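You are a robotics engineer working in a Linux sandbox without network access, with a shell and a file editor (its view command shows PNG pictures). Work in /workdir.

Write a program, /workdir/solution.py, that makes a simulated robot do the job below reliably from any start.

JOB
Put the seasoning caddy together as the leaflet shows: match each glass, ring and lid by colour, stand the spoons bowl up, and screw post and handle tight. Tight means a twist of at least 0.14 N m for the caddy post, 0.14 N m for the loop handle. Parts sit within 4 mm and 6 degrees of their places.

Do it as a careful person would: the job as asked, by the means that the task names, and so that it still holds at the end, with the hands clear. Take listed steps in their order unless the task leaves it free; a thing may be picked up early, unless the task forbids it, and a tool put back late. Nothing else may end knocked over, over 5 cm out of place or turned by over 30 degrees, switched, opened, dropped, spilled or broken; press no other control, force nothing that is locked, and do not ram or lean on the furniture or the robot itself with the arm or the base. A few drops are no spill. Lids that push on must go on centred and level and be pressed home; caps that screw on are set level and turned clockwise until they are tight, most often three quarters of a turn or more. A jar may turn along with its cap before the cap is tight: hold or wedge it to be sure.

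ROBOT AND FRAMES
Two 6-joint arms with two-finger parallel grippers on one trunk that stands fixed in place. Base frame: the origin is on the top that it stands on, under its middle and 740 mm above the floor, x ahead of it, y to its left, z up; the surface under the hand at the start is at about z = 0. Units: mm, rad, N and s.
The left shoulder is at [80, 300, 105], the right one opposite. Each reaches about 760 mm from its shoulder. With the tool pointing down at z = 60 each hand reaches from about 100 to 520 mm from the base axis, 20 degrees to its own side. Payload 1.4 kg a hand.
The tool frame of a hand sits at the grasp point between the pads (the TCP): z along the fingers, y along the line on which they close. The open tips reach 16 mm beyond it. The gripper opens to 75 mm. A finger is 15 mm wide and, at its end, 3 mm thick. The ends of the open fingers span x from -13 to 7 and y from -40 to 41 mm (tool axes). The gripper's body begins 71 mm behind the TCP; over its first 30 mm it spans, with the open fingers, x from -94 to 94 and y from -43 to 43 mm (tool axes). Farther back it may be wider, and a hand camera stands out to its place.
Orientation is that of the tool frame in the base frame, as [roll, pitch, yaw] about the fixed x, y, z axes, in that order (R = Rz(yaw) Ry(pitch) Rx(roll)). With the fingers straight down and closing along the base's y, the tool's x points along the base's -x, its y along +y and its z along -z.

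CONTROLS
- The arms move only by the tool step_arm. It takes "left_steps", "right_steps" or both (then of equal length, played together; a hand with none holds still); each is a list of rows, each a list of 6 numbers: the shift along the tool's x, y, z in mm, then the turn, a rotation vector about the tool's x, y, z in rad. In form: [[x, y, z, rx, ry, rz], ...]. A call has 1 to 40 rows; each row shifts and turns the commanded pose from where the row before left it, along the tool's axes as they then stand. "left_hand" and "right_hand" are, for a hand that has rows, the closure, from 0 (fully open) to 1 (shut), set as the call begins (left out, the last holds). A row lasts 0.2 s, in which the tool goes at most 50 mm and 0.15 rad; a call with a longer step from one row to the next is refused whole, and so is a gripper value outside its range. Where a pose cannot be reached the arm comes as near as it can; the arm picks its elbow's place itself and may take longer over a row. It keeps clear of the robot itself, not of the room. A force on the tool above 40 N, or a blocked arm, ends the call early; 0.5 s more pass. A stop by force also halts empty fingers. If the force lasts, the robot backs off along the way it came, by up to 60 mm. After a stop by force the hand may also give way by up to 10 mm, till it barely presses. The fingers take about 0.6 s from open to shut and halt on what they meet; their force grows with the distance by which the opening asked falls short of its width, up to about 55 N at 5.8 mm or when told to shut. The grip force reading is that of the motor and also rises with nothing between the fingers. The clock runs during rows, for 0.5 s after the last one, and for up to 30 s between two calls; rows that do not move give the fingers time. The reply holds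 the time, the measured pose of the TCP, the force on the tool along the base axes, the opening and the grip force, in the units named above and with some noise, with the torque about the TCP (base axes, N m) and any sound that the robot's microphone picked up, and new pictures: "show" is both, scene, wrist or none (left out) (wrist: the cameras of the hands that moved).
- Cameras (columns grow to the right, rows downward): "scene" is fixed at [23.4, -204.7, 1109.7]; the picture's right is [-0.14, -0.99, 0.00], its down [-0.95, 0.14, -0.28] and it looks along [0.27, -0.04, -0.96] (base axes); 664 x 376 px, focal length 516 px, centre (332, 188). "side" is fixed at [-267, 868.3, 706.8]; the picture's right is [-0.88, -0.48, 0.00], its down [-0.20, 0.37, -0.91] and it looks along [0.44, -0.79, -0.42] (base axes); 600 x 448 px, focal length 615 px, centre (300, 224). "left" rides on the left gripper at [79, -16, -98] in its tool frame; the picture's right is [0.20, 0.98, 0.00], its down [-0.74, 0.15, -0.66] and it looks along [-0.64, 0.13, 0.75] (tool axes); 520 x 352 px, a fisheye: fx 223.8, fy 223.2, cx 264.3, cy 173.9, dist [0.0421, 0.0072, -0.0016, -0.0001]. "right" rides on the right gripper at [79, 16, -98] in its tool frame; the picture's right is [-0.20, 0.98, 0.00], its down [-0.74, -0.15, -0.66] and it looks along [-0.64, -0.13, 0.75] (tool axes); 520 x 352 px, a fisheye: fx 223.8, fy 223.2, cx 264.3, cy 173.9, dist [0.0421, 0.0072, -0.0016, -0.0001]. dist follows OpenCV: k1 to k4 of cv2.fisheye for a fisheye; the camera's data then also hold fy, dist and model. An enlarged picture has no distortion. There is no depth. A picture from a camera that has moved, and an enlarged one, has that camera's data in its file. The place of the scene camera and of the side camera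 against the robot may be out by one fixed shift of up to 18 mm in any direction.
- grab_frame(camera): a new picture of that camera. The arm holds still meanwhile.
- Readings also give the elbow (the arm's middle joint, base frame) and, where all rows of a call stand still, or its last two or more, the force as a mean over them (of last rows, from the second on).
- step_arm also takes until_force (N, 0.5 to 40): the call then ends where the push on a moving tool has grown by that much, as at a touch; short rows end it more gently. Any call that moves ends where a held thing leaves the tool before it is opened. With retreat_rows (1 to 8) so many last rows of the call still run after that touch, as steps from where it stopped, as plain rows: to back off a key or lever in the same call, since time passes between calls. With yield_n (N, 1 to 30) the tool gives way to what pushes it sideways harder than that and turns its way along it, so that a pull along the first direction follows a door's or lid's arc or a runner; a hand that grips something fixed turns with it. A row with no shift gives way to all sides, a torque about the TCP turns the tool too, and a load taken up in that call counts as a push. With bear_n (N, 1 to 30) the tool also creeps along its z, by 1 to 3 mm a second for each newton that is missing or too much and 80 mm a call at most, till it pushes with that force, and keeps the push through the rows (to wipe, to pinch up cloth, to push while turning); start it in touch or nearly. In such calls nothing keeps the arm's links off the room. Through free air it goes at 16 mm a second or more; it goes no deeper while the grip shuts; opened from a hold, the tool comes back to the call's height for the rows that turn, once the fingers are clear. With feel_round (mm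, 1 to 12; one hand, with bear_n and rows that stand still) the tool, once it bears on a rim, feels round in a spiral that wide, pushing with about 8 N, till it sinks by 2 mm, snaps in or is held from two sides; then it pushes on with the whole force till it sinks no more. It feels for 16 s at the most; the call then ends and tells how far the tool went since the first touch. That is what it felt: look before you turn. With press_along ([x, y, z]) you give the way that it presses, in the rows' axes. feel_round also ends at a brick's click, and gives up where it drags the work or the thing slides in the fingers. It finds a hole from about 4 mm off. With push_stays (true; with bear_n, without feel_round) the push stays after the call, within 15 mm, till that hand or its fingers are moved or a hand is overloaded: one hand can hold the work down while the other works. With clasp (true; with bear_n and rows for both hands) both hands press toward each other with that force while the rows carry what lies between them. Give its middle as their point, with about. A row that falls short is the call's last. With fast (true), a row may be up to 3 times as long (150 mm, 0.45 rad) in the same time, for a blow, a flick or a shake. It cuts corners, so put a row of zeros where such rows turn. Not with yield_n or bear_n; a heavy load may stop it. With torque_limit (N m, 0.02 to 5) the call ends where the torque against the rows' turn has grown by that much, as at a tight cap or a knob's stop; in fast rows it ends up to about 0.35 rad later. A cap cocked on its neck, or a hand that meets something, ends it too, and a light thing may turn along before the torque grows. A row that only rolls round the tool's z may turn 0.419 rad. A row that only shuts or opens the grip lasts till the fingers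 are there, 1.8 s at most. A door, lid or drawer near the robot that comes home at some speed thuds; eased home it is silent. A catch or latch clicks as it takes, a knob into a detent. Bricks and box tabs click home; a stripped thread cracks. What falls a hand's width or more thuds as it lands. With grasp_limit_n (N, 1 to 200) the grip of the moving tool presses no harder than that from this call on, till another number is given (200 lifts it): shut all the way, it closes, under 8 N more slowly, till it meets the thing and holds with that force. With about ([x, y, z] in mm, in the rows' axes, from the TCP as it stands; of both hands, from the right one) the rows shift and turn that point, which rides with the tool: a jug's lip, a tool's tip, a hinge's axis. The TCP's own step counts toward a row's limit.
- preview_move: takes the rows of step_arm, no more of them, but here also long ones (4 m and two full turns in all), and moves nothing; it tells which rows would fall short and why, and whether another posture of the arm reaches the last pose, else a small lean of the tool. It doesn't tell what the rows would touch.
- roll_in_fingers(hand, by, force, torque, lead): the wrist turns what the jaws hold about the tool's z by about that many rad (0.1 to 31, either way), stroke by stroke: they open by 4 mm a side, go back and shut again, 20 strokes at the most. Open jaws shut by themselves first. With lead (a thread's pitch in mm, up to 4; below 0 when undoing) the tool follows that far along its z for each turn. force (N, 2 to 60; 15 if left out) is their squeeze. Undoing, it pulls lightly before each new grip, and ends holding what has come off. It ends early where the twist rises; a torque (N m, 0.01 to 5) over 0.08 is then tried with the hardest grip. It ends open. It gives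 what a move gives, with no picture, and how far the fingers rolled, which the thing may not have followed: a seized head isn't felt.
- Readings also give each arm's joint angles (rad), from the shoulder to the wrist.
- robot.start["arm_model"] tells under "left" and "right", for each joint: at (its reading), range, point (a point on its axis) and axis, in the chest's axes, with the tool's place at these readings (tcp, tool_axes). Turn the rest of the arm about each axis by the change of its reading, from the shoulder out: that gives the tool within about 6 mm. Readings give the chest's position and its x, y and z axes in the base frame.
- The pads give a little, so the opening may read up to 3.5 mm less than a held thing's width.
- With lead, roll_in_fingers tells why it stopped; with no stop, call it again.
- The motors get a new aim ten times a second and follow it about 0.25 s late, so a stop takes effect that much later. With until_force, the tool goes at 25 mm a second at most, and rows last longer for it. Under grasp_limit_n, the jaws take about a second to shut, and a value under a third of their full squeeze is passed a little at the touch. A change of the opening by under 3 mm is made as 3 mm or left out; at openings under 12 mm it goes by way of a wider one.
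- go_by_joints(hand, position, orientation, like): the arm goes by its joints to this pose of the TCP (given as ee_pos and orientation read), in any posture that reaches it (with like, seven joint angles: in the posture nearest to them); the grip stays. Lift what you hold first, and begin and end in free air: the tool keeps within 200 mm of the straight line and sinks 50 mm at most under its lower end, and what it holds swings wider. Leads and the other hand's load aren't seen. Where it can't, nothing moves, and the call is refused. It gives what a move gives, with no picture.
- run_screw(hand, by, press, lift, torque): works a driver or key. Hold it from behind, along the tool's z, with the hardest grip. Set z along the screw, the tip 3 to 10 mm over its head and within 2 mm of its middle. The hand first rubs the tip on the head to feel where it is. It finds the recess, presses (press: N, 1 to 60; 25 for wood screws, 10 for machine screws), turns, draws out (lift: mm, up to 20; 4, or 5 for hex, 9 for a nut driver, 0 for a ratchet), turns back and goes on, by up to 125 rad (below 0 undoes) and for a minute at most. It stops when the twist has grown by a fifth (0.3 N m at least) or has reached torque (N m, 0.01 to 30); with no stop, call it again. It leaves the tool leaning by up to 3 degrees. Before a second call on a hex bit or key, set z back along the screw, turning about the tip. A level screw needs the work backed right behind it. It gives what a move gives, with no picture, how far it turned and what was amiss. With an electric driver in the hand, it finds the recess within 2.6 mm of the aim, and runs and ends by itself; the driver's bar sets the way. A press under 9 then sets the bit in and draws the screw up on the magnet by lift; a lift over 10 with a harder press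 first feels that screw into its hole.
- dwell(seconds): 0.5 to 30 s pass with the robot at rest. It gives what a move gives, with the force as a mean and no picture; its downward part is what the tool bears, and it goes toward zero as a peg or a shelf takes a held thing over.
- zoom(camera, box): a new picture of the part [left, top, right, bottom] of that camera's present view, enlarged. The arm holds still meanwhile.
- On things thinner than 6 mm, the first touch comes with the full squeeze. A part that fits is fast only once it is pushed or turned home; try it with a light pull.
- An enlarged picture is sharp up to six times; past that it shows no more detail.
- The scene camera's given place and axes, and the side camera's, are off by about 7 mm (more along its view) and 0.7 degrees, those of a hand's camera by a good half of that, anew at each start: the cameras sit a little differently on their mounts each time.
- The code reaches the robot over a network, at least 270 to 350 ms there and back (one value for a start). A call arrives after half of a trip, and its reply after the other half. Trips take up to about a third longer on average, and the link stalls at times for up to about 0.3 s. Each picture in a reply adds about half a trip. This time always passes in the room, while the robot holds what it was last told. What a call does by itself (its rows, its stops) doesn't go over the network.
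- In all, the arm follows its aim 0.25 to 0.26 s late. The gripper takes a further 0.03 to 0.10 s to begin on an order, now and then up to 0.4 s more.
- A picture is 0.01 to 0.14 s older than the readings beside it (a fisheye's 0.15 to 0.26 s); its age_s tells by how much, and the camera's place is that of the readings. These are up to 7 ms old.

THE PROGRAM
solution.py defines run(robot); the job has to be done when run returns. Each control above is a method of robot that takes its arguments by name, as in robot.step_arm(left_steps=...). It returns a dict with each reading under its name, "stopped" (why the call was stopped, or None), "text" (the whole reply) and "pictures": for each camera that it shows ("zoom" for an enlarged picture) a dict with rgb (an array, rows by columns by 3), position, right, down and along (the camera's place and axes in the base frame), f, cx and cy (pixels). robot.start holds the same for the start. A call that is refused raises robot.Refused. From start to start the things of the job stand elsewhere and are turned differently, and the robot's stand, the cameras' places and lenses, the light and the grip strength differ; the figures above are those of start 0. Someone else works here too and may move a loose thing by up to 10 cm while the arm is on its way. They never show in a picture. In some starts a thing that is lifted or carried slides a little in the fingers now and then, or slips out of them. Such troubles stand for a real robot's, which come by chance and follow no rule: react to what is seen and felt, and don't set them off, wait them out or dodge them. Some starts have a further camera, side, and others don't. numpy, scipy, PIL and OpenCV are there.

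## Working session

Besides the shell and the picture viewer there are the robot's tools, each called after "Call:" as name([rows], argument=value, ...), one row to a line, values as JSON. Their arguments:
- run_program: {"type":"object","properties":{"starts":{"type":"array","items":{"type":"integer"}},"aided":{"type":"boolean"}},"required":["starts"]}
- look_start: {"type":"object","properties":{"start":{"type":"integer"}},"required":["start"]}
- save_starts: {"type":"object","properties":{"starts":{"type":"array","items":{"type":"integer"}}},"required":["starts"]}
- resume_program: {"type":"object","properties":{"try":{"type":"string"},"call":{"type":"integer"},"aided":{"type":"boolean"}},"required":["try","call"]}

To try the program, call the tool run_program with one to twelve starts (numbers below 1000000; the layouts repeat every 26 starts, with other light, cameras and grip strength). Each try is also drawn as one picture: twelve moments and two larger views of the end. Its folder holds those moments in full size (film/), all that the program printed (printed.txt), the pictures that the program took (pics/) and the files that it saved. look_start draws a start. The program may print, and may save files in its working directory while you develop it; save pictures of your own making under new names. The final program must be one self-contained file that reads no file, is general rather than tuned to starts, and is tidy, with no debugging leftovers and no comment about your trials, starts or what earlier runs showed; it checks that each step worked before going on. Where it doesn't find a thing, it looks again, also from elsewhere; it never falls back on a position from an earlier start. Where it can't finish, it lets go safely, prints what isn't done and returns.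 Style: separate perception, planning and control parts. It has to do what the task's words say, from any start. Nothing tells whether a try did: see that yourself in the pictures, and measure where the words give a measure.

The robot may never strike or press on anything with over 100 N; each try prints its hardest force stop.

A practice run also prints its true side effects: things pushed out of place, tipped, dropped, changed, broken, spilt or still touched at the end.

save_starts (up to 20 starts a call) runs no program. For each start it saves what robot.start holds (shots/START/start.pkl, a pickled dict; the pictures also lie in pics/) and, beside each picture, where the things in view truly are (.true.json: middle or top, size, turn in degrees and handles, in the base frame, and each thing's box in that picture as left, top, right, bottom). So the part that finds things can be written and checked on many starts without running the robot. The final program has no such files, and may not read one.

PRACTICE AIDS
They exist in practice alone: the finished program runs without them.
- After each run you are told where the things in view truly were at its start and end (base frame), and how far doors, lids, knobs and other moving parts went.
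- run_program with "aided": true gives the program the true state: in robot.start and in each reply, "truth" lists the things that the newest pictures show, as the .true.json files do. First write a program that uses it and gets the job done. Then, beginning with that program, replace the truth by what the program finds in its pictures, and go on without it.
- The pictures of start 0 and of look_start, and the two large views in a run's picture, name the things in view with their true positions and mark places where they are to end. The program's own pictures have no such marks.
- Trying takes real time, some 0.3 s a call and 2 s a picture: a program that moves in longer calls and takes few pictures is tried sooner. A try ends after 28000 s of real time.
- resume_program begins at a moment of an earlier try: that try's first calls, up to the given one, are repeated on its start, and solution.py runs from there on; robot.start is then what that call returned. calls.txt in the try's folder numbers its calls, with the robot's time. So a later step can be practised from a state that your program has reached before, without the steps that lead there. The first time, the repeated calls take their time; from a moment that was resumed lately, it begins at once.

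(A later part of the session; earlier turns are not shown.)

```bash
cd /workdir && cat src/10_geometry.py src/20_shapes.py
```

```text
"""Assembles the seasoning caddy: ring frame, post, glasses, lids, loop handle, spoons.

Perception  fits 3-D models of the parts to picture edges and keeps one joint estimate of the
            parts' poses and of the errors of arms and cameras.
Planning    chooses arm, grasp and path by reach and clearance.
Control     moves the soft arms accurately, grips, presses and turns.
Job         goes through the leaflet's steps and checks each of them.

Units are mm, rad, N and N m. Poses are 4 x 4 matrices in the base frame.
"""
import copy
import itertools
import math
from dataclasses import dataclass, field

import cv2
import numpy as np
from scipy.spatial import ConvexHull
from scipy.spatial.transform import Rotation

# ======================================================================================
# Geometry and kinematics
# ======================================================================================

DEG = math.pi / 180
HANDS = ("left", "right")


class Trouble(Exception):
    """A step did not work out; the message says what was seen or felt."""


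def norm(vectors):
    return np.linalg.norm(vectors, axis=-1)


def unit(vectors):
    return vectors / (norm(vectors)[..., None] + 1e-12)


def wrap(angle, period=2 * math.pi):
    return (angle + period / 2) % period - period / 2


def shift(x=0.0, y=0.0, z=0.0):
    pose = np.tile(np.eye(4), np.broadcast(x, y, z).shape + (1, 1))
    pose[..., 0, 3], pose[..., 1, 3], pose[..., 2, 3] = x, y, z
    return pose


def turn(axis, angle):
    """Rotation about the axis "x", "y" or "z"; the angle may be an array."""
    i, j = {"x": (1, 2), "y": (2, 0), "z": (0, 1)}[axis]
    pose = np.tile(np.eye(4), np.shape(angle) + (1, 1))
    pose[..., i, i] = pose[..., j, j] = np.cos(angle)
    pose[..., j, i] = np.sin(angle)
    pose[..., i, j] = -np.sin(angle)
    return pose


def twist(step):
    """Pose of a six-number step: a shift, then a rotation vector."""
    step = np.asarray(step, float)
    pose = shift(step[..., 0], step[..., 1], step[..., 2])
    pose[..., :3, :3] = Rotation.from_rotvec(step[..., 3:]).as_matrix()
    return pose


def inverse(pose):
    return np.linalg.inv(pose)


def step_between(start, end):
    """The six-number step, in the axes of start, that leads to end."""
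    relative = inverse(start) @ end
    return np.r_[relative[:3, 3], Rotation.from_matrix(relative[:3, :3]).as_rotvec()]


def blend(start, end, share):
    return start @ twist(step_between(start, end) * share)


def apply(pose, points):
    return np.asarray(points, float) @ np.swapaxes(pose[..., :3, :3], -1, -2) + (
        pose[:3, 3] if pose.ndim == 2 else pose[..., None, :3, 3])


def adjoint(pose):
    """Carries a small step from the pose's own axes to those of its parent."""
    matrix = np.kron(np.eye(2), pose[:3, :3])
    matrix[:3, 3:] = np.cross(pose[:3, 3], pose[:3, :3], axisb=0, axisc=0)
    return matrix


def yaw_of(pose):
    return math.atan2(pose[1, 0], pose[0, 0])


def slant_of(pose):
    """Angle between the pose's z axis and the vertical."""
    return math.acos(np.clip(pose[2, 2], -1, 1))


def is_lying(pose):
    return slant_of(pose) > 14 * DEG


POINTING_DOWN = np.diag([-1.0, 1.0, -1.0, 1.0])


def attitude(heading, tilt=0.0, lean=0.0):
    """Tool orientation. Heading runs from the camera to the fingers, tilt swings the fingers
    that way from straight down, and lean swings them sideways."""
    return turn("z", heading) @ turn("y", -np.asarray(tilt)) @ turn("x", lean) @ POINTING_DOWN


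class Kinematics:
    """One six-joint arm: swivel, shoulder, elbow, wrist pitch, wrist lean and roll."""

    UPPER_ARM, FOREARM, WRIST = 264.0, np.array([245.0, 0.0, 60.0]), 74.0
    TOOL = shift(-44.0, 0.0, -166.3) @ POINTING_DOWN
    LOW = np.array([-2.583, -1.536, 0.59, -1.536, 0.035, -2.059])
    HIGH = np.array([3.019, 2.059, 3.054, 1.536, 3.107, 2.059])

    def __init__(self, hand):
        self.sign = -1 if hand == "left" else 1
        self.base = np.array([60.0, -300.0 * self.sign, 105.0])

    def links(self, joints):
        """Poses at the six joints and, last, of the tool."""
        q = np.moveaxis(np.asarray(joints, float), -1, 0)
        steps = (shift(*self.base) @ turn("z", self.sign * q[0]),
                 shift(20.0) @ turn("y", q[1]),
                 shift(z=self.UPPER_ARM) @ turn("y", q[2] - math.pi / 2),
                 shift(*self.FOREARM) @ turn("y", q[3] - math.pi / 2),
                 shift(z=-self.WRIST) @ turn("x", -self.sign * (q[4] - math.pi / 2)),
                 turn("z", -self.sign * q[5]),
                 self.TOOL)
        return list(itertools.accumulate(steps, np.matmul))

    def tool(self, joints):
        return self.links(joints)[-1]

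    def axes(self, joints):
        """A point on each joint's axis, the axes' directions, and the tool pose."""
        links = self.links(joints)
        directions = [self.sign * links[0][:3, 2], *(link[:3, 1] for link in links[1:4]),
                      -self.sign * links[4][:3, 0], -self.sign * links[5][:3, 2]]
        return np.array([link[:3, 3] for link in links[:6]]), np.array(directions), links[6]

    def joints(self, tool, longest=515.0):
        """Joint angles for tool poses. A wrist farther from the shoulder than longest is drawn in."""
        wrist = tool @ inverse(self.TOOL)
        x, y, z = np.moveaxis(wrist[..., :3, 3] - self.base, -1, 0)
        swivel = np.arctan2(y, x)
        rest = turn("z", -swivel) @ wrist
        pitch = np.arctan2(rest[..., 0, 2], rest[..., 2, 2])
        lean = -np.arcsin(np.clip(rest[..., 1, 2], -1, 1))
        roll = np.arctan2(rest[..., 1, 0], rest[..., 1, 1])
        out = np.hypot(x, y) - 20.0 + self.WRIST * np.sin(pitch)
        up = z + self.WRIST * np.cos(pitch)
        out, up = np.array([out, up]) * np.minimum(1, longest / np.hypot(out, up))
        span, upper, fore = np.hypot(out, up), self.UPPER_ARM, norm(self.FOREARM)
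        spread = np.arccos(np.clip((upper**2 + span**2 - fore**2) / (2 * upper * span), -1, 1))
        shoulder = np.arctan2(out, up) - spread
        forearm = math.atan2(self.FOREARM[2], self.FOREARM[0]) - np.arctan2(
            up - upper * np.cos(shoulder), out - upper * np.sin(shoulder))
        return np.stack([self.sign * swivel, shoulder, forearm - shoulder + math.pi / 2,
                         pitch - forearm + math.pi / 2, math.pi / 2 - self.sign * lean,
                         -self.sign * roll], axis=-1)

    def margin(self, joints):
        """How far the joints are from their nearest limit; the elbow's keeps it from straightening."""
        return np.minimum(joints - self.LOW, self.HIGH - joints).min(axis=-1)

    def limited(self, tool, margin):
        """Joint angles for tool poses, held back from their limits by a margin."""
        return np.clip(self.joints(tool, 508.0 - 50 * margin), self.LOW + margin, self.HIGH - margin)

    def weight_torques(self, joints, payload):
        """Torque of the arm's own weight and of a payload (kg) about each joint."""
        points, directions, tool = self.axes(joints)
        masses = np.array([1.2, 1.0, 0.45, 0.4, 0.8, payload])
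        centres = np.array([points[1:3].mean(0), points[2:4].mean(0), points[3], points[4],
                            apply(tool, [-35, 0, -100]), tool[:3, 3]])
        return np.array([
            np.cross(centres[first:] - point, [0, 0, -0.00981]) @ direction @ masses[first:]
            for first, point, direction in zip((0, 0, 1, 2, 4, 4), points, directions)])

    def bearing(self, place):
        """Direction from the arm's base to a place."""
        return math.atan2(place[1] - self.base[1], place[0] - self.base[0])


KINEMATICS = {hand: Kinematics(hand) for hand in HANDS}


# ======================================================================================
# Models of the parts
# ======================================================================================

# Materials; from STEEL on their colour is too changeable to vouch for an edge.
(TABLE, WOOD, RED, GREEN, YELLOW, WHITE, HOLE, HAND,
 STEEL, CHILLI, SUGAR, VINEGAR, FISH_SAUCE, MIRROR) = MATERIALS = range(14)
COLOURS = {"red": RED, "white": WHITE, "green": GREEN, "yellow": YELLOW}
FILLINGS = {RED: CHILLI, WHITE: SUGAR, GREEN: VINEGAR, YELLOW: FISH_SAUCE}


class Lathe:
    """A solid of revolution. The profile runs up the outside and holds (radius, height,
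    material up to the next point); frame places the solid's axes in the part."""

    def __init__(self, profile, frame=np.eye(4), squash=1.0):
        self.rigid = frame
        self.frame = frame @ np.diag([1.0, squash, 1.0, 1.0])
        self.to_own = inverse(self.frame)
        corners = np.array([point[:2] for point in profile], float)
        self.start, self.end = corners[:-1], corners[1:]
        self.materials = np.array([point[2] for point in profile[:-1]])
        self.low, self.high = np.minimum(self.start, self.end), np.maximum(self.start, self.end)

    def cast(self, eye, rays):
        """Where each ray first meets the solid, in ray lengths, and the material there."""
        x, y, z = apply(self.to_own, eye)
        dx, dy, dz = (rays @ self.to_own[:3, :3].T).T[:, :, None]
        widening, rise = (self.end - self.start).T
        flat = np.abs(rise) < 1e-6
        slope = widening / np.where(flat, 1.0, rise)
        radius = self.start[:, 0] + slope * (z - self.start[:, 1])
        a = dx**2 + dy**2 - (slope * dz)**2
        b = dx * x + dy * y - radius * slope * dz
        with np.errstate(all="ignore"):
            root = np.sqrt(b**2 - a * (x**2 + y**2 - radius**2))
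            depth = (self.start[:, 1] - z) / dz
            reach = np.hypot(x + depth * dx, y + depth * dy)
            hit = flat & (depth > 0) & (reach >= self.low[:, 0]) & (reach <= self.high[:, 0])
            depth = np.where(hit, depth, np.inf)
            for other in ((-b - root) / a, (-b + root) / a):
                height = z + other * dz
                hit = ~flat & (other > 0) & (height >= self.low[:, 1]) & (height <= self.high[:, 1])
                depth = np.where(hit & (other < depth), other, depth)
        return depth.min(axis=1), self.materials[depth.argmin(axis=1)]

    def outline(self, eye, spacing):
        """Points and tangents of the lines that may show as edges from the eye."""
        eye = apply(self.to_own, eye)
        widening, rise = (self.end - self.start).T
        points, tangents = [], []
        for k, (radius, height) in enumerate(self.start):
            if radius > 0:
                angle = np.linspace(0, 2 * math.pi, max(12, int(6.3 * radius / spacing)), False)
                cos, sin = np.cos(angle), np.sin(angle)
                facing = [rise[n] * (eye[0] * cos + eye[1] * sin - radius)
                          > widening[n] * (eye[2] - height) for n in (k - 1, k)]
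                border = self.materials[k - 1] != self.materials[k]
                shows = (facing[0] != facing[1]) | (border & facing[0])
                points.append(np.c_[radius * cos, radius * sin, height + 0 * cos][shows])
                tangents.append(np.c_[-sin, cos, 0 * cos][shows])
            if abs(rise[k]) > 1e-6:
                slope = widening[k] / rise[k]
                cosine = (radius + slope * (eye[2] - height)) / (norm(eye[:2]) + 1e-9)
                count = round(abs(rise[k]) / spacing) if abs(cosine) < 1 else 0
                for side in (-1, 1) if count else ():
                    angle = math.atan2(eye[1], eye[0]) + side * math.acos(cosine)
                    out = np.array([math.cos(angle), math.sin(angle), 0.0])
                    along = slope * out + [0, 0, 1]
                    points.append(radius * out + [0, 0, height]
                                  + np.outer((np.arange(count) + 0.5) / count * rise[k], along))
                    tangents.append(np.tile(along, (count, 1)))
        return apply(self.frame, np.vstack(points)), np.vstack(tangents) @ self.frame[:3, :3].T

    def surface(self):
        """Points spread over the surface, and their materials."""
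        points, materials = [], []
        for start, end, material in zip(self.start, self.end, self.materials):
            count = math.ceil(norm(end - start) / 12)
            for share in (np.arange(count) + 0.5) / count:
                radius, height = start + share * (end - start)
                angle = np.linspace(0, 2 * math.pi, int(np.clip(radius / 1.8, 3, 16)), False)
                points += [(radius * math.cos(a), radius * math.sin(a), height) for a in angle]
                materials += [material] * len(angle)
        return apply(self.frame, points), np.array(materials)

    def distance(self, points):
        """Distance to the solid, taken as a stack of full discs."""
        own = apply(inverse(self.rigid), points)
        radius, height = norm(own[:, :2])[:, None], own[:, 2:]
        walls = self.end[:, 1] > self.start[:, 1]
        out = radius - self.high[walls, 0]
        beyond = np.maximum(self.low[walls, 1] - height, height - self.high[walls, 1])
        return np.where((out > 0) & (beyond > 0), np.hypot(out, beyond),
                        np.maximum(out, beyond)).min(axis=1)


class Block:
    """A convex solid of one material, given by its corners."""

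    def __init__(self, corners, material):
        self.corners, self.material = np.array(corners, float), material
        hull = ConvexHull(self.corners)
        self.planes, self.faces = hull.equations, hull.simplices
        self.creases = [(face, other, *np.intersect1d(self.faces[face], self.faces[other]))
                        for face, others in enumerate(hull.neighbors)
                        for other in others if other > face]

    def cast(self, eye, rays):
        closing = rays @ self.planes[:, :3].T
        with np.errstate(all="ignore"):
            depth = -(self.planes @ np.r_[eye, 1]) / closing
        enter = np.where(closing < 0, depth, 0).max(axis=1)
        leave = np.where(closing > 0, depth, np.inf).min(axis=1)
        return np.where(enter < leave, enter, np.inf), np.full(len(rays), self.material)

    def outline(self, eye, spacing):
        facing = self.planes @ np.r_[eye, 1] > 0
        points, tangents = [np.empty((0, 3))], [np.empty((0, 3))]
        for face, other, first, last in self.creases:
            if facing[face] != facing[other]:
                along = self.corners[last] - self.corners[first]
                count = math.ceil(norm(along) / spacing)
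                points.append(self.corners[first]
                              + np.outer((np.arange(count) + 0.5) / count, along))
                tangents.append(np.tile(unit(along), (count, 1)))
        return np.vstack(points), np.vstack(tangents)

    def surface(self):
        shares = np.array([(a, b, 9 - a - b) for a in (1, 4, 7) for b in (1, 4, 7) if a + b < 9])
        points = (shares / 9 @ self.corners[self.faces]).reshape(-1, 3)
        return points, np.full(len(points), self.material)

    def distance(self, points):
        return (points @ self.planes[:, :3].T + self.planes[:, 3]).max(axis=1)


class Shape:
    """A rigid part made of several solids."""

    def __init__(self, *solids):
        self.solids = solids
        surfaces = [solid.surface() for solid in solids]
        self.points, self.materials = (np.concatenate(column) for column in zip(*surfaces))
        extent = np.vstack([self.points] + [s.corners for s in solids if isinstance(s, Block)])
        self.centre = (extent.min(axis=0) + extent.max(axis=0)) / 2
        self.radius = norm(extent - self.centre).max() + 3

    def cast(self, eye, rays):
        depth, material = np.full(len(rays), np.inf), np.full(len(rays), TABLE)
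        near = np.flatnonzero(norm(np.cross(unit(rays), self.centre - eye)) < self.radius)
        for solid in self.solids if len(near) else ():
            own_depth, own_material = solid.cast(eye, rays[near])
            closer = own_depth < depth[near]
            depth[near[closer]], material[near[closer]] = own_depth[closer], own_material[closer]
        return depth, material

    def outline(self, eye, spacing):
        lines = [solid.outline(eye, spacing) for solid in self.solids]
        return (np.vstack(column) for column in zip(*lines))

    def distance(self, points):
        return np.min([solid.distance(points) for solid in self.solids], axis=0)


def box(length, width, height, material):
    return Block(list(itertools.product((-length / 2, length / 2), (-width / 2, width / 2),
                                        (0, height))), material)


def ring_solid(colour, place):
    corners = [(28.6, 24), (33, 24), (33, 36), (30.3, 36), (28.6, 34.3), (28.6, 24)]
    return Lathe([(*corner, colour) for corner in corners], shift(*place))


def tube_solid(place):
    return Lathe([(0, 0, MIRROR), (10.5, 0, MIRROR), (10.5, 38, WHITE), (6.5, 38, WHITE),
                  (5, 36.3, HOLE), (5, 3, HOLE), (0, 3, HOLE)], shift(*place))


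def glass_shape(colour):
    filling = FILLINGS[colour]
    return Shape(Lathe([(0, 8.2, filling), (22.4, 8.2, filling), (24.4, 57, filling),
                        (0, 57, filling)]),
                 Lathe([(26.9, 59.2, colour), (27.3, 59.2, colour), (27.3, 73.8, colour),
                        (26.9, 73.8, colour), (26.9, 59.2, colour)]))


def lid_shape(colour):
    corners = [(0, 0), (23, 0), (23, 7), (28.5, 7), (28.5, 10), (9.5, 16), (9.5, 27), (7.5, 29),
               (0, 29)]
    return Shape(Lathe([(*corner, colour) for corner in corners]))


def fingers_shape(opening):
    """Both fingers in tool axes, as slices that are each convex."""
    solids = []
    for side in (-1, 1):
        sections = [[(x, side * (opening / 2 + y), z)
                     for x, y in ((near, 0), (far, 0), (far, thin), (near, thick))]
                    for z, near, far, thick, thin in FINGER]
        solids += [Block(lower + upper, HAND) for lower, upper in zip(sections, sections[1:])]
    return Shape(*solids)


# Cross-sections of a finger: z, x of its camera side and far side, thickness at these two.
FINGER = ((16, 6.5, -6.4, 2.8, 2), (-8, 6.5, -23.6, 7, 2), (-34, 6.5, -42.5, 16.6, 2.5),
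          (-56, 6.5, -92, 25, 8))
GRIP_POINT = np.array([1.0, 0.0, 13.0])
PALM = Shape(Block(list(itertools.product((-94, 8), (-62, 62), (-90, -54))), HAND))

FOOT_TOP, STUD_TOP, HUB_TOP, TUBE_TOP, RING_TOP = 16.0, 80.0, 52.0, 38.0, 36.0
GLASS_TOP, PLUG_DEPTH, POST_SHOULDER, POST_TOP, LOOP_CENTRE = 76.0, 7.0, 52.0, 64.0, 47.0
STAND_TOP, STAND_PLACE, RACK_TOP, RACK_FLOOR, TUBE_FLOOR = 12.0, 47.5, 32.0, 5.0, 3.0
RINGS = {"red": (33, 33), "white": (33, -33), "green": (-33, 33), "yellow": (-33, -33)}
TUBES = ((64, 0), (0, 64), (0, -64), (-64, 0))
RACK_HOLES, THREAD_PITCH, THREAD_START = (-90, -30, 30, 90), 1.25, 5.0

FOOT = Shape(Lathe([(0, 0, WOOD), (86.8, 0, WOOD), (86.8, 13.6, WOOD), (84.3, FOOT_TOP, WOOD),
                    (3.9, FOOT_TOP, MIRROR), (3.9, 68, STEEL), (3.9, 79, STEEL),
                    (3, STUD_TOP, STEEL), (0, STUD_TOP, STEEL)]))
FRAME = Shape(*(ring_solid(COLOURS[colour], place) for colour, place in RINGS.items()),
              *(tube_solid(place) for place in TUBES),
              Lathe([(4.4, 0, MIRROR), (13.5, 0, MIRROR), (13.5, HUB_TOP, WHITE),
                     (4.4, HUB_TOP, HOLE), (4.4, 0, HOLE)]))
POST = Shape(Lathe([(0, 0, MIRROR), (10.85, 0, MIRROR), (10.85, 49.5, MIRROR),
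                    (9.3, POST_SHOULDER, STEEL), (3.9, POST_SHOULDER, MIRROR), (3.9, 63, MIRROR),
                    (3, POST_TOP, STEEL), (0, POST_TOP, STEEL)]))
HANDLE = Shape(Lathe([(0, 0, MIRROR), (10.9, 0, MIRROR), (10.9, 14, STEEL), (6.9, 21, STEEL),
                      (0, 21, STEEL)]),
               Lathe([(24.4 + 4.5 * math.cos(a), 4.5 * math.sin(a), STEEL)
                      for a in np.linspace(0, 2 * math.pi, 17)],
                     shift(z=LOOP_CENTRE) @ turn("x", math.pi / 2), squash=1.02))
SPOON = Shape(Lathe([(0, 0, WOOD), (4.35, 0, WOOD), (4.35, 69, WOOD), (2, 70, MIRROR),
                     (2, 85, MIRROR), (0, 85, MIRROR)]),
              Lathe([(11 * math.sin(a), 99.3 - 15.8 * math.cos(a), MIRROR)
                     for a in np.linspace(0, math.pi, 13)], squash=0.26))
STAND = Shape(box(178, 75, STAND_TOP, WOOD))
RACK = Shape(box(234, 60, RACK_TOP, WOOD))
LEAFLET = Shape(Block([(x + back, y, z) for x, z in ((0, 0), (147, 266)) for y in (-209, 209)
                       for back in (0, 3)], WHITE))
```

```bash
cd /workdir && cat src/30_vision.py
```

```text
# ======================================================================================
# Perception: pictures, and models fitted to their edges
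# ======================================================================================

def soft(value, width):
    """Smooth step from 0 to 1 where the value passes zero."""
    return 0.5 + 0.5 * np.tanh(value / (2 * width))


def sample(image, pixels):
    pixels = np.asarray(pixels, np.float32) - 0.5
    return cv2.remap(image, pixels, None, cv2.INTER_LINEAR, borderMode=cv2.BORDER_REPLICATE)


def colour_tones(rgb):
    """Redness, blueness and brightness, each as a logarithm."""
    red, green, blue = cv2.split(np.log(rgb + np.float32(8)))
    return np.dstack([red - green, blue - green, green])


def table_tone(rgb, otherwise=(-0.28, 0.0, 4.85)):
    """Colour tone of the blue-green table, which serves as the picture's white balance."""
    tones = colour_tones(rgb[::3, ::3].astype(np.float32)).reshape(-1, 3)
    table = tones[(tones[:, 0] < -0.12) & (tones[:, 0] > -0.6) & (np.abs(tones[:, 1]) < 0.17)]
    return np.median(table, axis=0) if len(table) > 0.06 * len(tones) else np.array(otherwise)


def material_maps(rgb, table):
    """For each material, how well each pixel's colour fits it."""
    red, blue, bright = cv2.split((colour_tones(rgb) - table).astype(np.float32))
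    maps = np.zeros((len(MATERIALS),) + red.shape, np.float32)
    grey = soft(red - 0.12, 0.03) * soft(0.44 - red, 0.04) * soft(0.16 - np.abs(blue), 0.04)
    maps[TABLE] = soft(0.13 - np.abs(red), 0.03) * soft(0.15 - np.abs(blue), 0.04)
    maps[WOOD] = (soft(red - 0.33, 0.04) * soft(1.05 - red, 0.06) * soft(-blue - 0.1, 0.03)
                  * soft(blue + 0.58, 0.05))
    maps[RED] = soft(red - 0.7, 0.1) * soft(blue + 0.2, 0.05)
    maps[GREEN] = soft(0.05 - red, 0.05) * soft(-blue - 0.22, 0.05)
    maps[YELLOW] = soft(red - 0.2, 0.05) * soft(-blue - 0.55, 0.07) * soft(0.8 - red, 0.06)
    maps[WHITE] = maps[STEEL] = maps[SUGAR] = grey * soft(bright - 0.12, 0.07)
    maps[CHILLI] = soft(red - 0.55, 0.05) * soft(-blue - 0.31, 0.03) * soft(-bright - 0.15, 0.07)
    maps[VINEGAR] = soft(0.33 - red, 0.04) * soft(red + 0.15, 0.06) * soft(-blue - 0.2, 0.04)
    maps[FISH_SAUCE] = (soft(red - 0.34, 0.02) * soft(1.0 - red, 0.06) * soft(blue + 0.31, 0.03)
                        * soft(-bright, 0.07))
    maps[HOLE] = soft(-bright - 0.75, 0.1)
    maps[HAND] = grey * soft(-bright, 0.07)
    return maps


class Lens:
    """Pinhole or fisheye projection from camera axes to pixels."""

    def __init__(self, focal, centre, size, distortion=None):
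        self.focal, self.centre = np.array(focal, float), np.array(centre, float)
        self.size, self.distortion = np.array(size), distortion

    @classmethod
    def of(cls, picture):
        return cls((picture["f"], picture.get("fy", picture["f"])), (picture["cx"], picture["cy"]),
                   picture["rgb"].shape[1::-1], picture.get("dist"))

    def project(self, points):
        if self.distortion is None:
            return points[..., :2] / np.maximum(points[..., 2:], 1e-3) * self.focal + self.centre
        across = norm(points[..., :2]) + 1e-9
        angle = np.arctan2(across, points[..., 2])
        bent = angle * np.polyval([*self.distortion[::-1], 1], angle**2)
        return points[..., :2] * (bent / across)[..., None] * self.focal + self.centre

    def shows(self, pixels, border=3):
        return ((pixels > border) & (pixels < self.size - border)).all(axis=-1)


class View:
    """A picture, prepared for finding edges between materials. settled holds whatever has been
    brought up to date with it."""

    def __init__(self, rgb, lens, table):
        self.rgb, self.lens, self.table, self.settled = rgb, lens, table, set()
        self.smooth = cv2.GaussianBlur(rgb.astype(np.float32), (0, 0), 0.8)
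        self.stack = np.vstack(material_maps(self.smooth, table))

    def reduced(self, factor):
        if factor == 1:
            return self
        rgb = cv2.resize(self.rgb, None, fx=1 / factor, fy=1 / factor, interpolation=cv2.INTER_AREA)
        lens = Lens(self.lens.focal / factor, self.lens.centre / factor, rgb.shape[1::-1],
                    self.lens.distortion)
        return View(rgb, lens, self.table)

    @property
    def maps(self):
        return self.stack.reshape(len(MATERIALS), *self.rgb.shape[:2])

    def without(self, scene, clutter=0.0):
        """A copy for seeking: blind to the clutter and to these (shape, pose in camera axes)
        pairs, and taking all that is not table for possible metal."""
        keep = np.ones(self.rgb.shape[:2], np.float32) - clutter
        for shape, pose in scene:
            points = apply(pose, shape.points * 1.1 - shape.centre * 0.1)
            if points[:, 2].min() > 20:
                cv2.fillConvexPoly(keep, cv2.convexHull(self.lens.project(points).astype(np.int32)), 0)
        maps = self.maps.copy()
        maps[MIRROR] = maps[STEEL] = 1 - maps[TABLE]
        view = copy.copy(self)
        view.stack = np.vstack(maps * keep)
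        return view

    def likeness(self, materials, pixels):
        """How much the pixels (one row for each material given) look like that material."""
        pixels = np.clip(pixels, 1, self.lens.size - 1)
        pixels[..., 1] += materials[:, None] * self.lens.size[1]
        return sample(self.stack, pixels)

    def evidence(self, edges, pixels, reach):
        """Colour contrast across the edges at the pixels (a row for each edge), and the
        agreement, from 0 to 1, of the colours on its two sides with the model."""
        normal = edges.normals[:, None].astype(np.float32)
        pixels = pixels.astype(np.float32)
        contrast = norm(sample(self.smooth, pixels + reach * normal)
                        - sample(self.smooth, pixels - reach * normal))
        before, after = pixels - 2.5 * normal, pixels + 2.5 * normal
        inner = self.likeness(edges.inner, before) * (1 - self.likeness(edges.inner, after))
        outer = self.likeness(edges.outer, after) * (1 - self.likeness(edges.outer, before))
        vague = ((edges.inner >= STEEL) | (edges.inner == edges.outer))[:, None]
        trust = np.where(vague | (edges.outer != TABLE)[:, None], 0.7, 0.25)
        agreement = np.maximum(np.maximum(inner, trust * outer), np.where(vague, 0.3, 0.03))
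        return contrast, agreement * self.lens.shows(pixels)


def paste_tile(mosaic, lens, picture):
    """Draws an enlarged picture into a mosaic of the same camera, at the mosaic's brightness."""
    own = Lens.of(picture)
    scale = lens.focal / own.focal
    matrix = np.c_[np.diag(scale), lens.centre - 0.5 - scale * (own.centre - 0.5)]
    size = tuple(int(side) for side in lens.size)
    tile = cv2.warpAffine(picture["rgb"], matrix, size, borderMode=cv2.BORDER_REPLICATE)
    inside = cv2.warpAffine(np.ones(own.size[::-1], np.float32), matrix, size) > 0.99
    gain = np.median(mosaic[inside]) / max(np.median(tile[inside]), 1)
    mosaic[inside] = np.clip(tile[inside] * gain, 0, 255)


@dataclass
class Edges:
    """Points on a part's visible edges, with the materials on their two sides."""
    points: np.ndarray
    pixels: np.ndarray
    normals: np.ndarray
    inner: np.ndarray
    outer: np.ndarray


def cast_rays(scene, rays):
    """Nearest hit of camera rays on (shape, pose in camera axes) pairs."""
    depth, material = np.full(len(rays), np.inf), np.full(len(rays), TABLE)
    for shape, pose in scene:
        own_depth, own_material = shape.cast(-pose[:3, 3] @ pose[:3, :3], rays @ pose[:3, :3])
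        material = np.where(own_depth < depth, own_material, material)
        depth = np.minimum(depth, own_depth)
    return depth, material


def visible_edges(lens, shape, pose, scene, spacing=4.0):
    """The edges that a part at this pose (camera axes) shows among the other things."""
    pixel_size = norm(apply(pose, shape.centre)) / lens.focal[0]
    points, tangents = shape.outline(inverse(pose)[:3, 3], spacing * pixel_size)
    rays = apply(pose, points)
    inside = lens.shows(lens.project(rays)) & (rays[:, 2] > 0)
    points, rays, tangents = points[inside], rays[inside], tangents[inside] @ pose[:3, :3].T
    aside = unit(np.cross(tangents, rays)) * norm(rays)[:, None] / lens.focal[0]
    level = 1 - 0.7 / norm(rays)
    (depth_a, material_a), (depth_b, material_b) = (
        cast_rays([(shape, pose)], rays + sign * aside) for sign in (1, -1))
    flip = depth_a < depth_b
    aside[flip] *= -1
    inner, outer = np.where(flip, material_a, material_b), np.where(flip, material_b, material_a)
    far = np.maximum(depth_a, depth_b)
    keep = np.flatnonzero((far > level) & (inner != outer))
    behind, background = cast_rays(scene, rays[keep] + 2 * aside[keep])
    outer[keep] = np.where(behind < far[keep], background, outer[keep])
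    covered = np.minimum(behind, cast_rays(scene, rays[keep] - 2 * aside[keep])[0])
    keep = keep[covered > level[keep] - 3 / norm(rays[keep])]
    pixels = lens.project(rays[keep])
    normals = unit(lens.project(rays[keep] + 0.01 * tangents[keep]) - pixels) @ [[0, -1], [1, 0]]
    normals *= np.sign(((lens.project(rays[keep] + aside[keep]) - pixels) * normals).sum(1))[:, None]
    return Edges(points[keep], pixels, normals, inner[keep], outer[keep])


def edge_motion(lens, edges, pose):
    """How far each edge moves along its normal for a small step of the part."""
    moved = lens.project(apply(pose @ twist(np.eye(6) * 1e-4), edges.points))
    return ((moved - edges.pixels) * edges.normals).sum(axis=-1).T / 1e-4


@dataclass
class Fit:
    """What one picture says of a part's pose in camera axes.

    quality is the share of the model's edges that were found. information and pull describe
    the measurement alone, as a Gaussian over steps from the fitted pose."""
    pose: np.ndarray
    quality: float = 0.0
    information: np.ndarray = None
    pull: np.ndarray = None


def rough_fit(view, shape, pose, covariance, scene):
    """Tries many poses drawn from the expected spread and closes in on the best one."""
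    random = np.random.default_rng(0)
    root = np.linalg.cholesky(covariance)
    best = np.zeros((1, 6))
    for count, spread in ((5000, 1.5), (2000, 0.35), (1000, 0.12)):
        centre = pose @ twist(root @ best[0])
        edges = visible_edges(view.lens, shape, centre, scene, spacing=3.0)
        if len(edges.points) < 8:
            return centre
        few = random.permutation(len(edges.points))[:110]
        edges = Edges(*(column[few] for column in vars(edges).values()))
        draws = best[random.integers(len(best), size=count)] + spread * random.normal(size=(count, 6))
        draws[:len(best)] = best
        pixels = view.lens.project(apply(pose @ twist(draws @ root.T), edges.points))
        contrast, agreement = view.evidence(edges, pixels.swapaxes(0, 1), 1.5)
        score = (agreement * contrast / (contrast + 25)).mean(axis=0)
        best = draws[np.argsort(0.01 * score.max() * (draws**2).sum(axis=1) - score)[:12]]
    return pose @ twist(root @ best[0])


def match_edges(view, edges, tolerance):
    """Offset along its normal to the picture edge that suits each model edge, and its weight."""
    offsets = np.arange(-2.5 * tolerance - 1, 2.5 * tolerance + 1.01, 0.5)
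    pixels = edges.pixels[:, None] + edges.normals[:, None] * offsets[:, None]
    contrast, agreement = view.evidence(edges, pixels, 0.5)
    before, here, after = contrast[:, :-2], contrast[:, 1:-1], contrast[:, 2:]
    peak = (here >= before) & (here > after)
    exact = offsets[1:-1] + 0.25 * peak * (before - after) / np.minimum(
        before - 2 * here + after, -1e-6)
    weight = peak * agreement[:, 1:-1] * here / (here + 12) * np.exp(-0.5 * (exact / tolerance)**2)
    rows, best = np.arange(len(weight)), weight.argmax(axis=1)
    return exact[rows, best], weight[rows, best]


def fit_shape(view, shape, expected, covariance, scene):
    """Fits a part's model to the picture, near its expected pose (camera axes).

    A seventh unknown swells the outline evenly, so that blur does not pass for nearness."""
    edges = visible_edges(view.lens, shape, expected, scene)
    if len(edges.points) < 12:
        return Fit(expected)
    motion = edge_motion(view.lens, edges, expected)
    spread = math.sqrt(np.einsum("ij,jk,ik->i", motion, covariance, motion).max())
    pose, tolerance = expected, max(2.0, 1.5 * spread)
    if spread > 3:
        size = shape.radius * view.lens.focal[0] / norm(apply(expected, shape.centre))
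        factor = int(np.clip(min(size / 45, spread / 4), 1, 4))
        pose = rough_fit(view.reduced(factor), shape, expected, covariance, scene)
        tolerance = 2.0 + 1.5 * factor
    prior = np.zeros((7, 7))
    prior[:6, :6], prior[6, 6] = np.linalg.inv(covariance), 1 / 0.35**2
    for tolerance in np.geomspace(tolerance, 1.3, 3 + int(tolerance / 2.5)):
        edges = visible_edges(view.lens, shape, pose, scene)
        if len(edges.points) < 12:
            return Fit(expected)
        offsets, weights = match_edges(view, edges, tolerance)
        motion = np.c_[edge_motion(view.lens, edges, pose), np.ones(len(offsets))]
        noise = (0.25 * tolerance)**2 * max(1.0, weights.sum() / 25)
        strayed, step = np.r_[step_between(expected, pose), 0], np.zeros(7)
        for _ in range(6):
            misfit = offsets - motion @ step
            weighted = motion.T * weights / (1 + (misfit / (0.4 * tolerance))**2) / noise
            step = np.linalg.solve(weighted @ motion + prior, weighted @ offsets - prior @ strayed)
        pose = pose @ twist(step[:6])
    needed = np.where((edges.inner >= STEEL) | (edges.inner == edges.outer), 0.06, 0.1)
    quality = np.mean((weights > needed) & (np.abs(misfit) < 1.0))
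    joint = weighted @ motion
    information = joint[:6, :6] - np.outer(joint[6, :6], joint[6, :6]) / (joint[6, 6] + prior[6, 6])
    return Fit(pose, quality, information, weighted[:6] @ (offsets - motion @ step))


def colour_agreement(view, shape, pose, scene):
    """How well the colours in the picture suit a part at this pose (camera axes), 0 to 1."""
    rays = apply(pose, shape.points)
    pixels = view.lens.project(rays)
    depth, materials = cast_rays([(shape, pose)], rays)
    seen = view.lens.shows(pixels) & (depth < cast_rays(scene, rays)[0]) & (materials != HOLE)
    return view.likeness(materials[seen], pixels[seen, None]).mean() if seen.any() else 0.0


def colour_candidates(view, camera, shape, rests, area, count):
    """Places where the colours suit the part lying in one of the rest poses.

    area is (x_min, x_max, y_min, y_max). Gives up to count poses, the likeliest first."""
    random = np.random.default_rng(0)
    known = np.flatnonzero(shape.materials != HOLE)
    known = known[np.resize(random.permutation(len(known)), 48)]
    stride = float(np.clip(shape.radius / 8, 4, 16))
    places = np.mgrid[area[0]:area[1]:stride, area[2]:area[3]:stride, 0:1].reshape(3, -1).T
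    to_camera = inverse(camera)
    places = places[view.lens.shows(view.lens.project(apply(to_camera, places)))]
    materials, scores = shape.materials[known], []
    if not len(places):
        return []
    offsets = (places @ to_camera[:3, :3].T).astype(np.float32)

    def likeness(points):
        points = apply(to_camera, points).astype(np.float32)
        return np.concatenate([
            view.likeness(materials, view.lens.project(points[:, None] + part)).mean(axis=0)
            for part in np.array_split(offsets, len(offsets) // 20000 + 1)])

    for rest in rests:
        core, centre = apply(rest, shape.points[known]), apply(rest, shape.centre)
        outward = unit((core - centre) * [1, 1, 0])
        extent = ((apply(rest, shape.points) - centre) @ outward.T).max(axis=0)
        halo = core + outward * (extent + 14 - ((core - centre) * outward).sum(axis=1))[:, None]
        scores.append(likeness(core) - 0.8 * likeness(halo))
    score, best_rest, found = np.max(scores, axis=0), np.argmax(scores, axis=0), []
    while len(found) < count and score.max() > 0.04:
        best = score.argmax()
        found.append(shift(*places[best]) @ rests[best_rest[best]])
        score[norm(places - places[best]) < max(25.0, 0.5 * shape.radius)] = 0
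    return found
```

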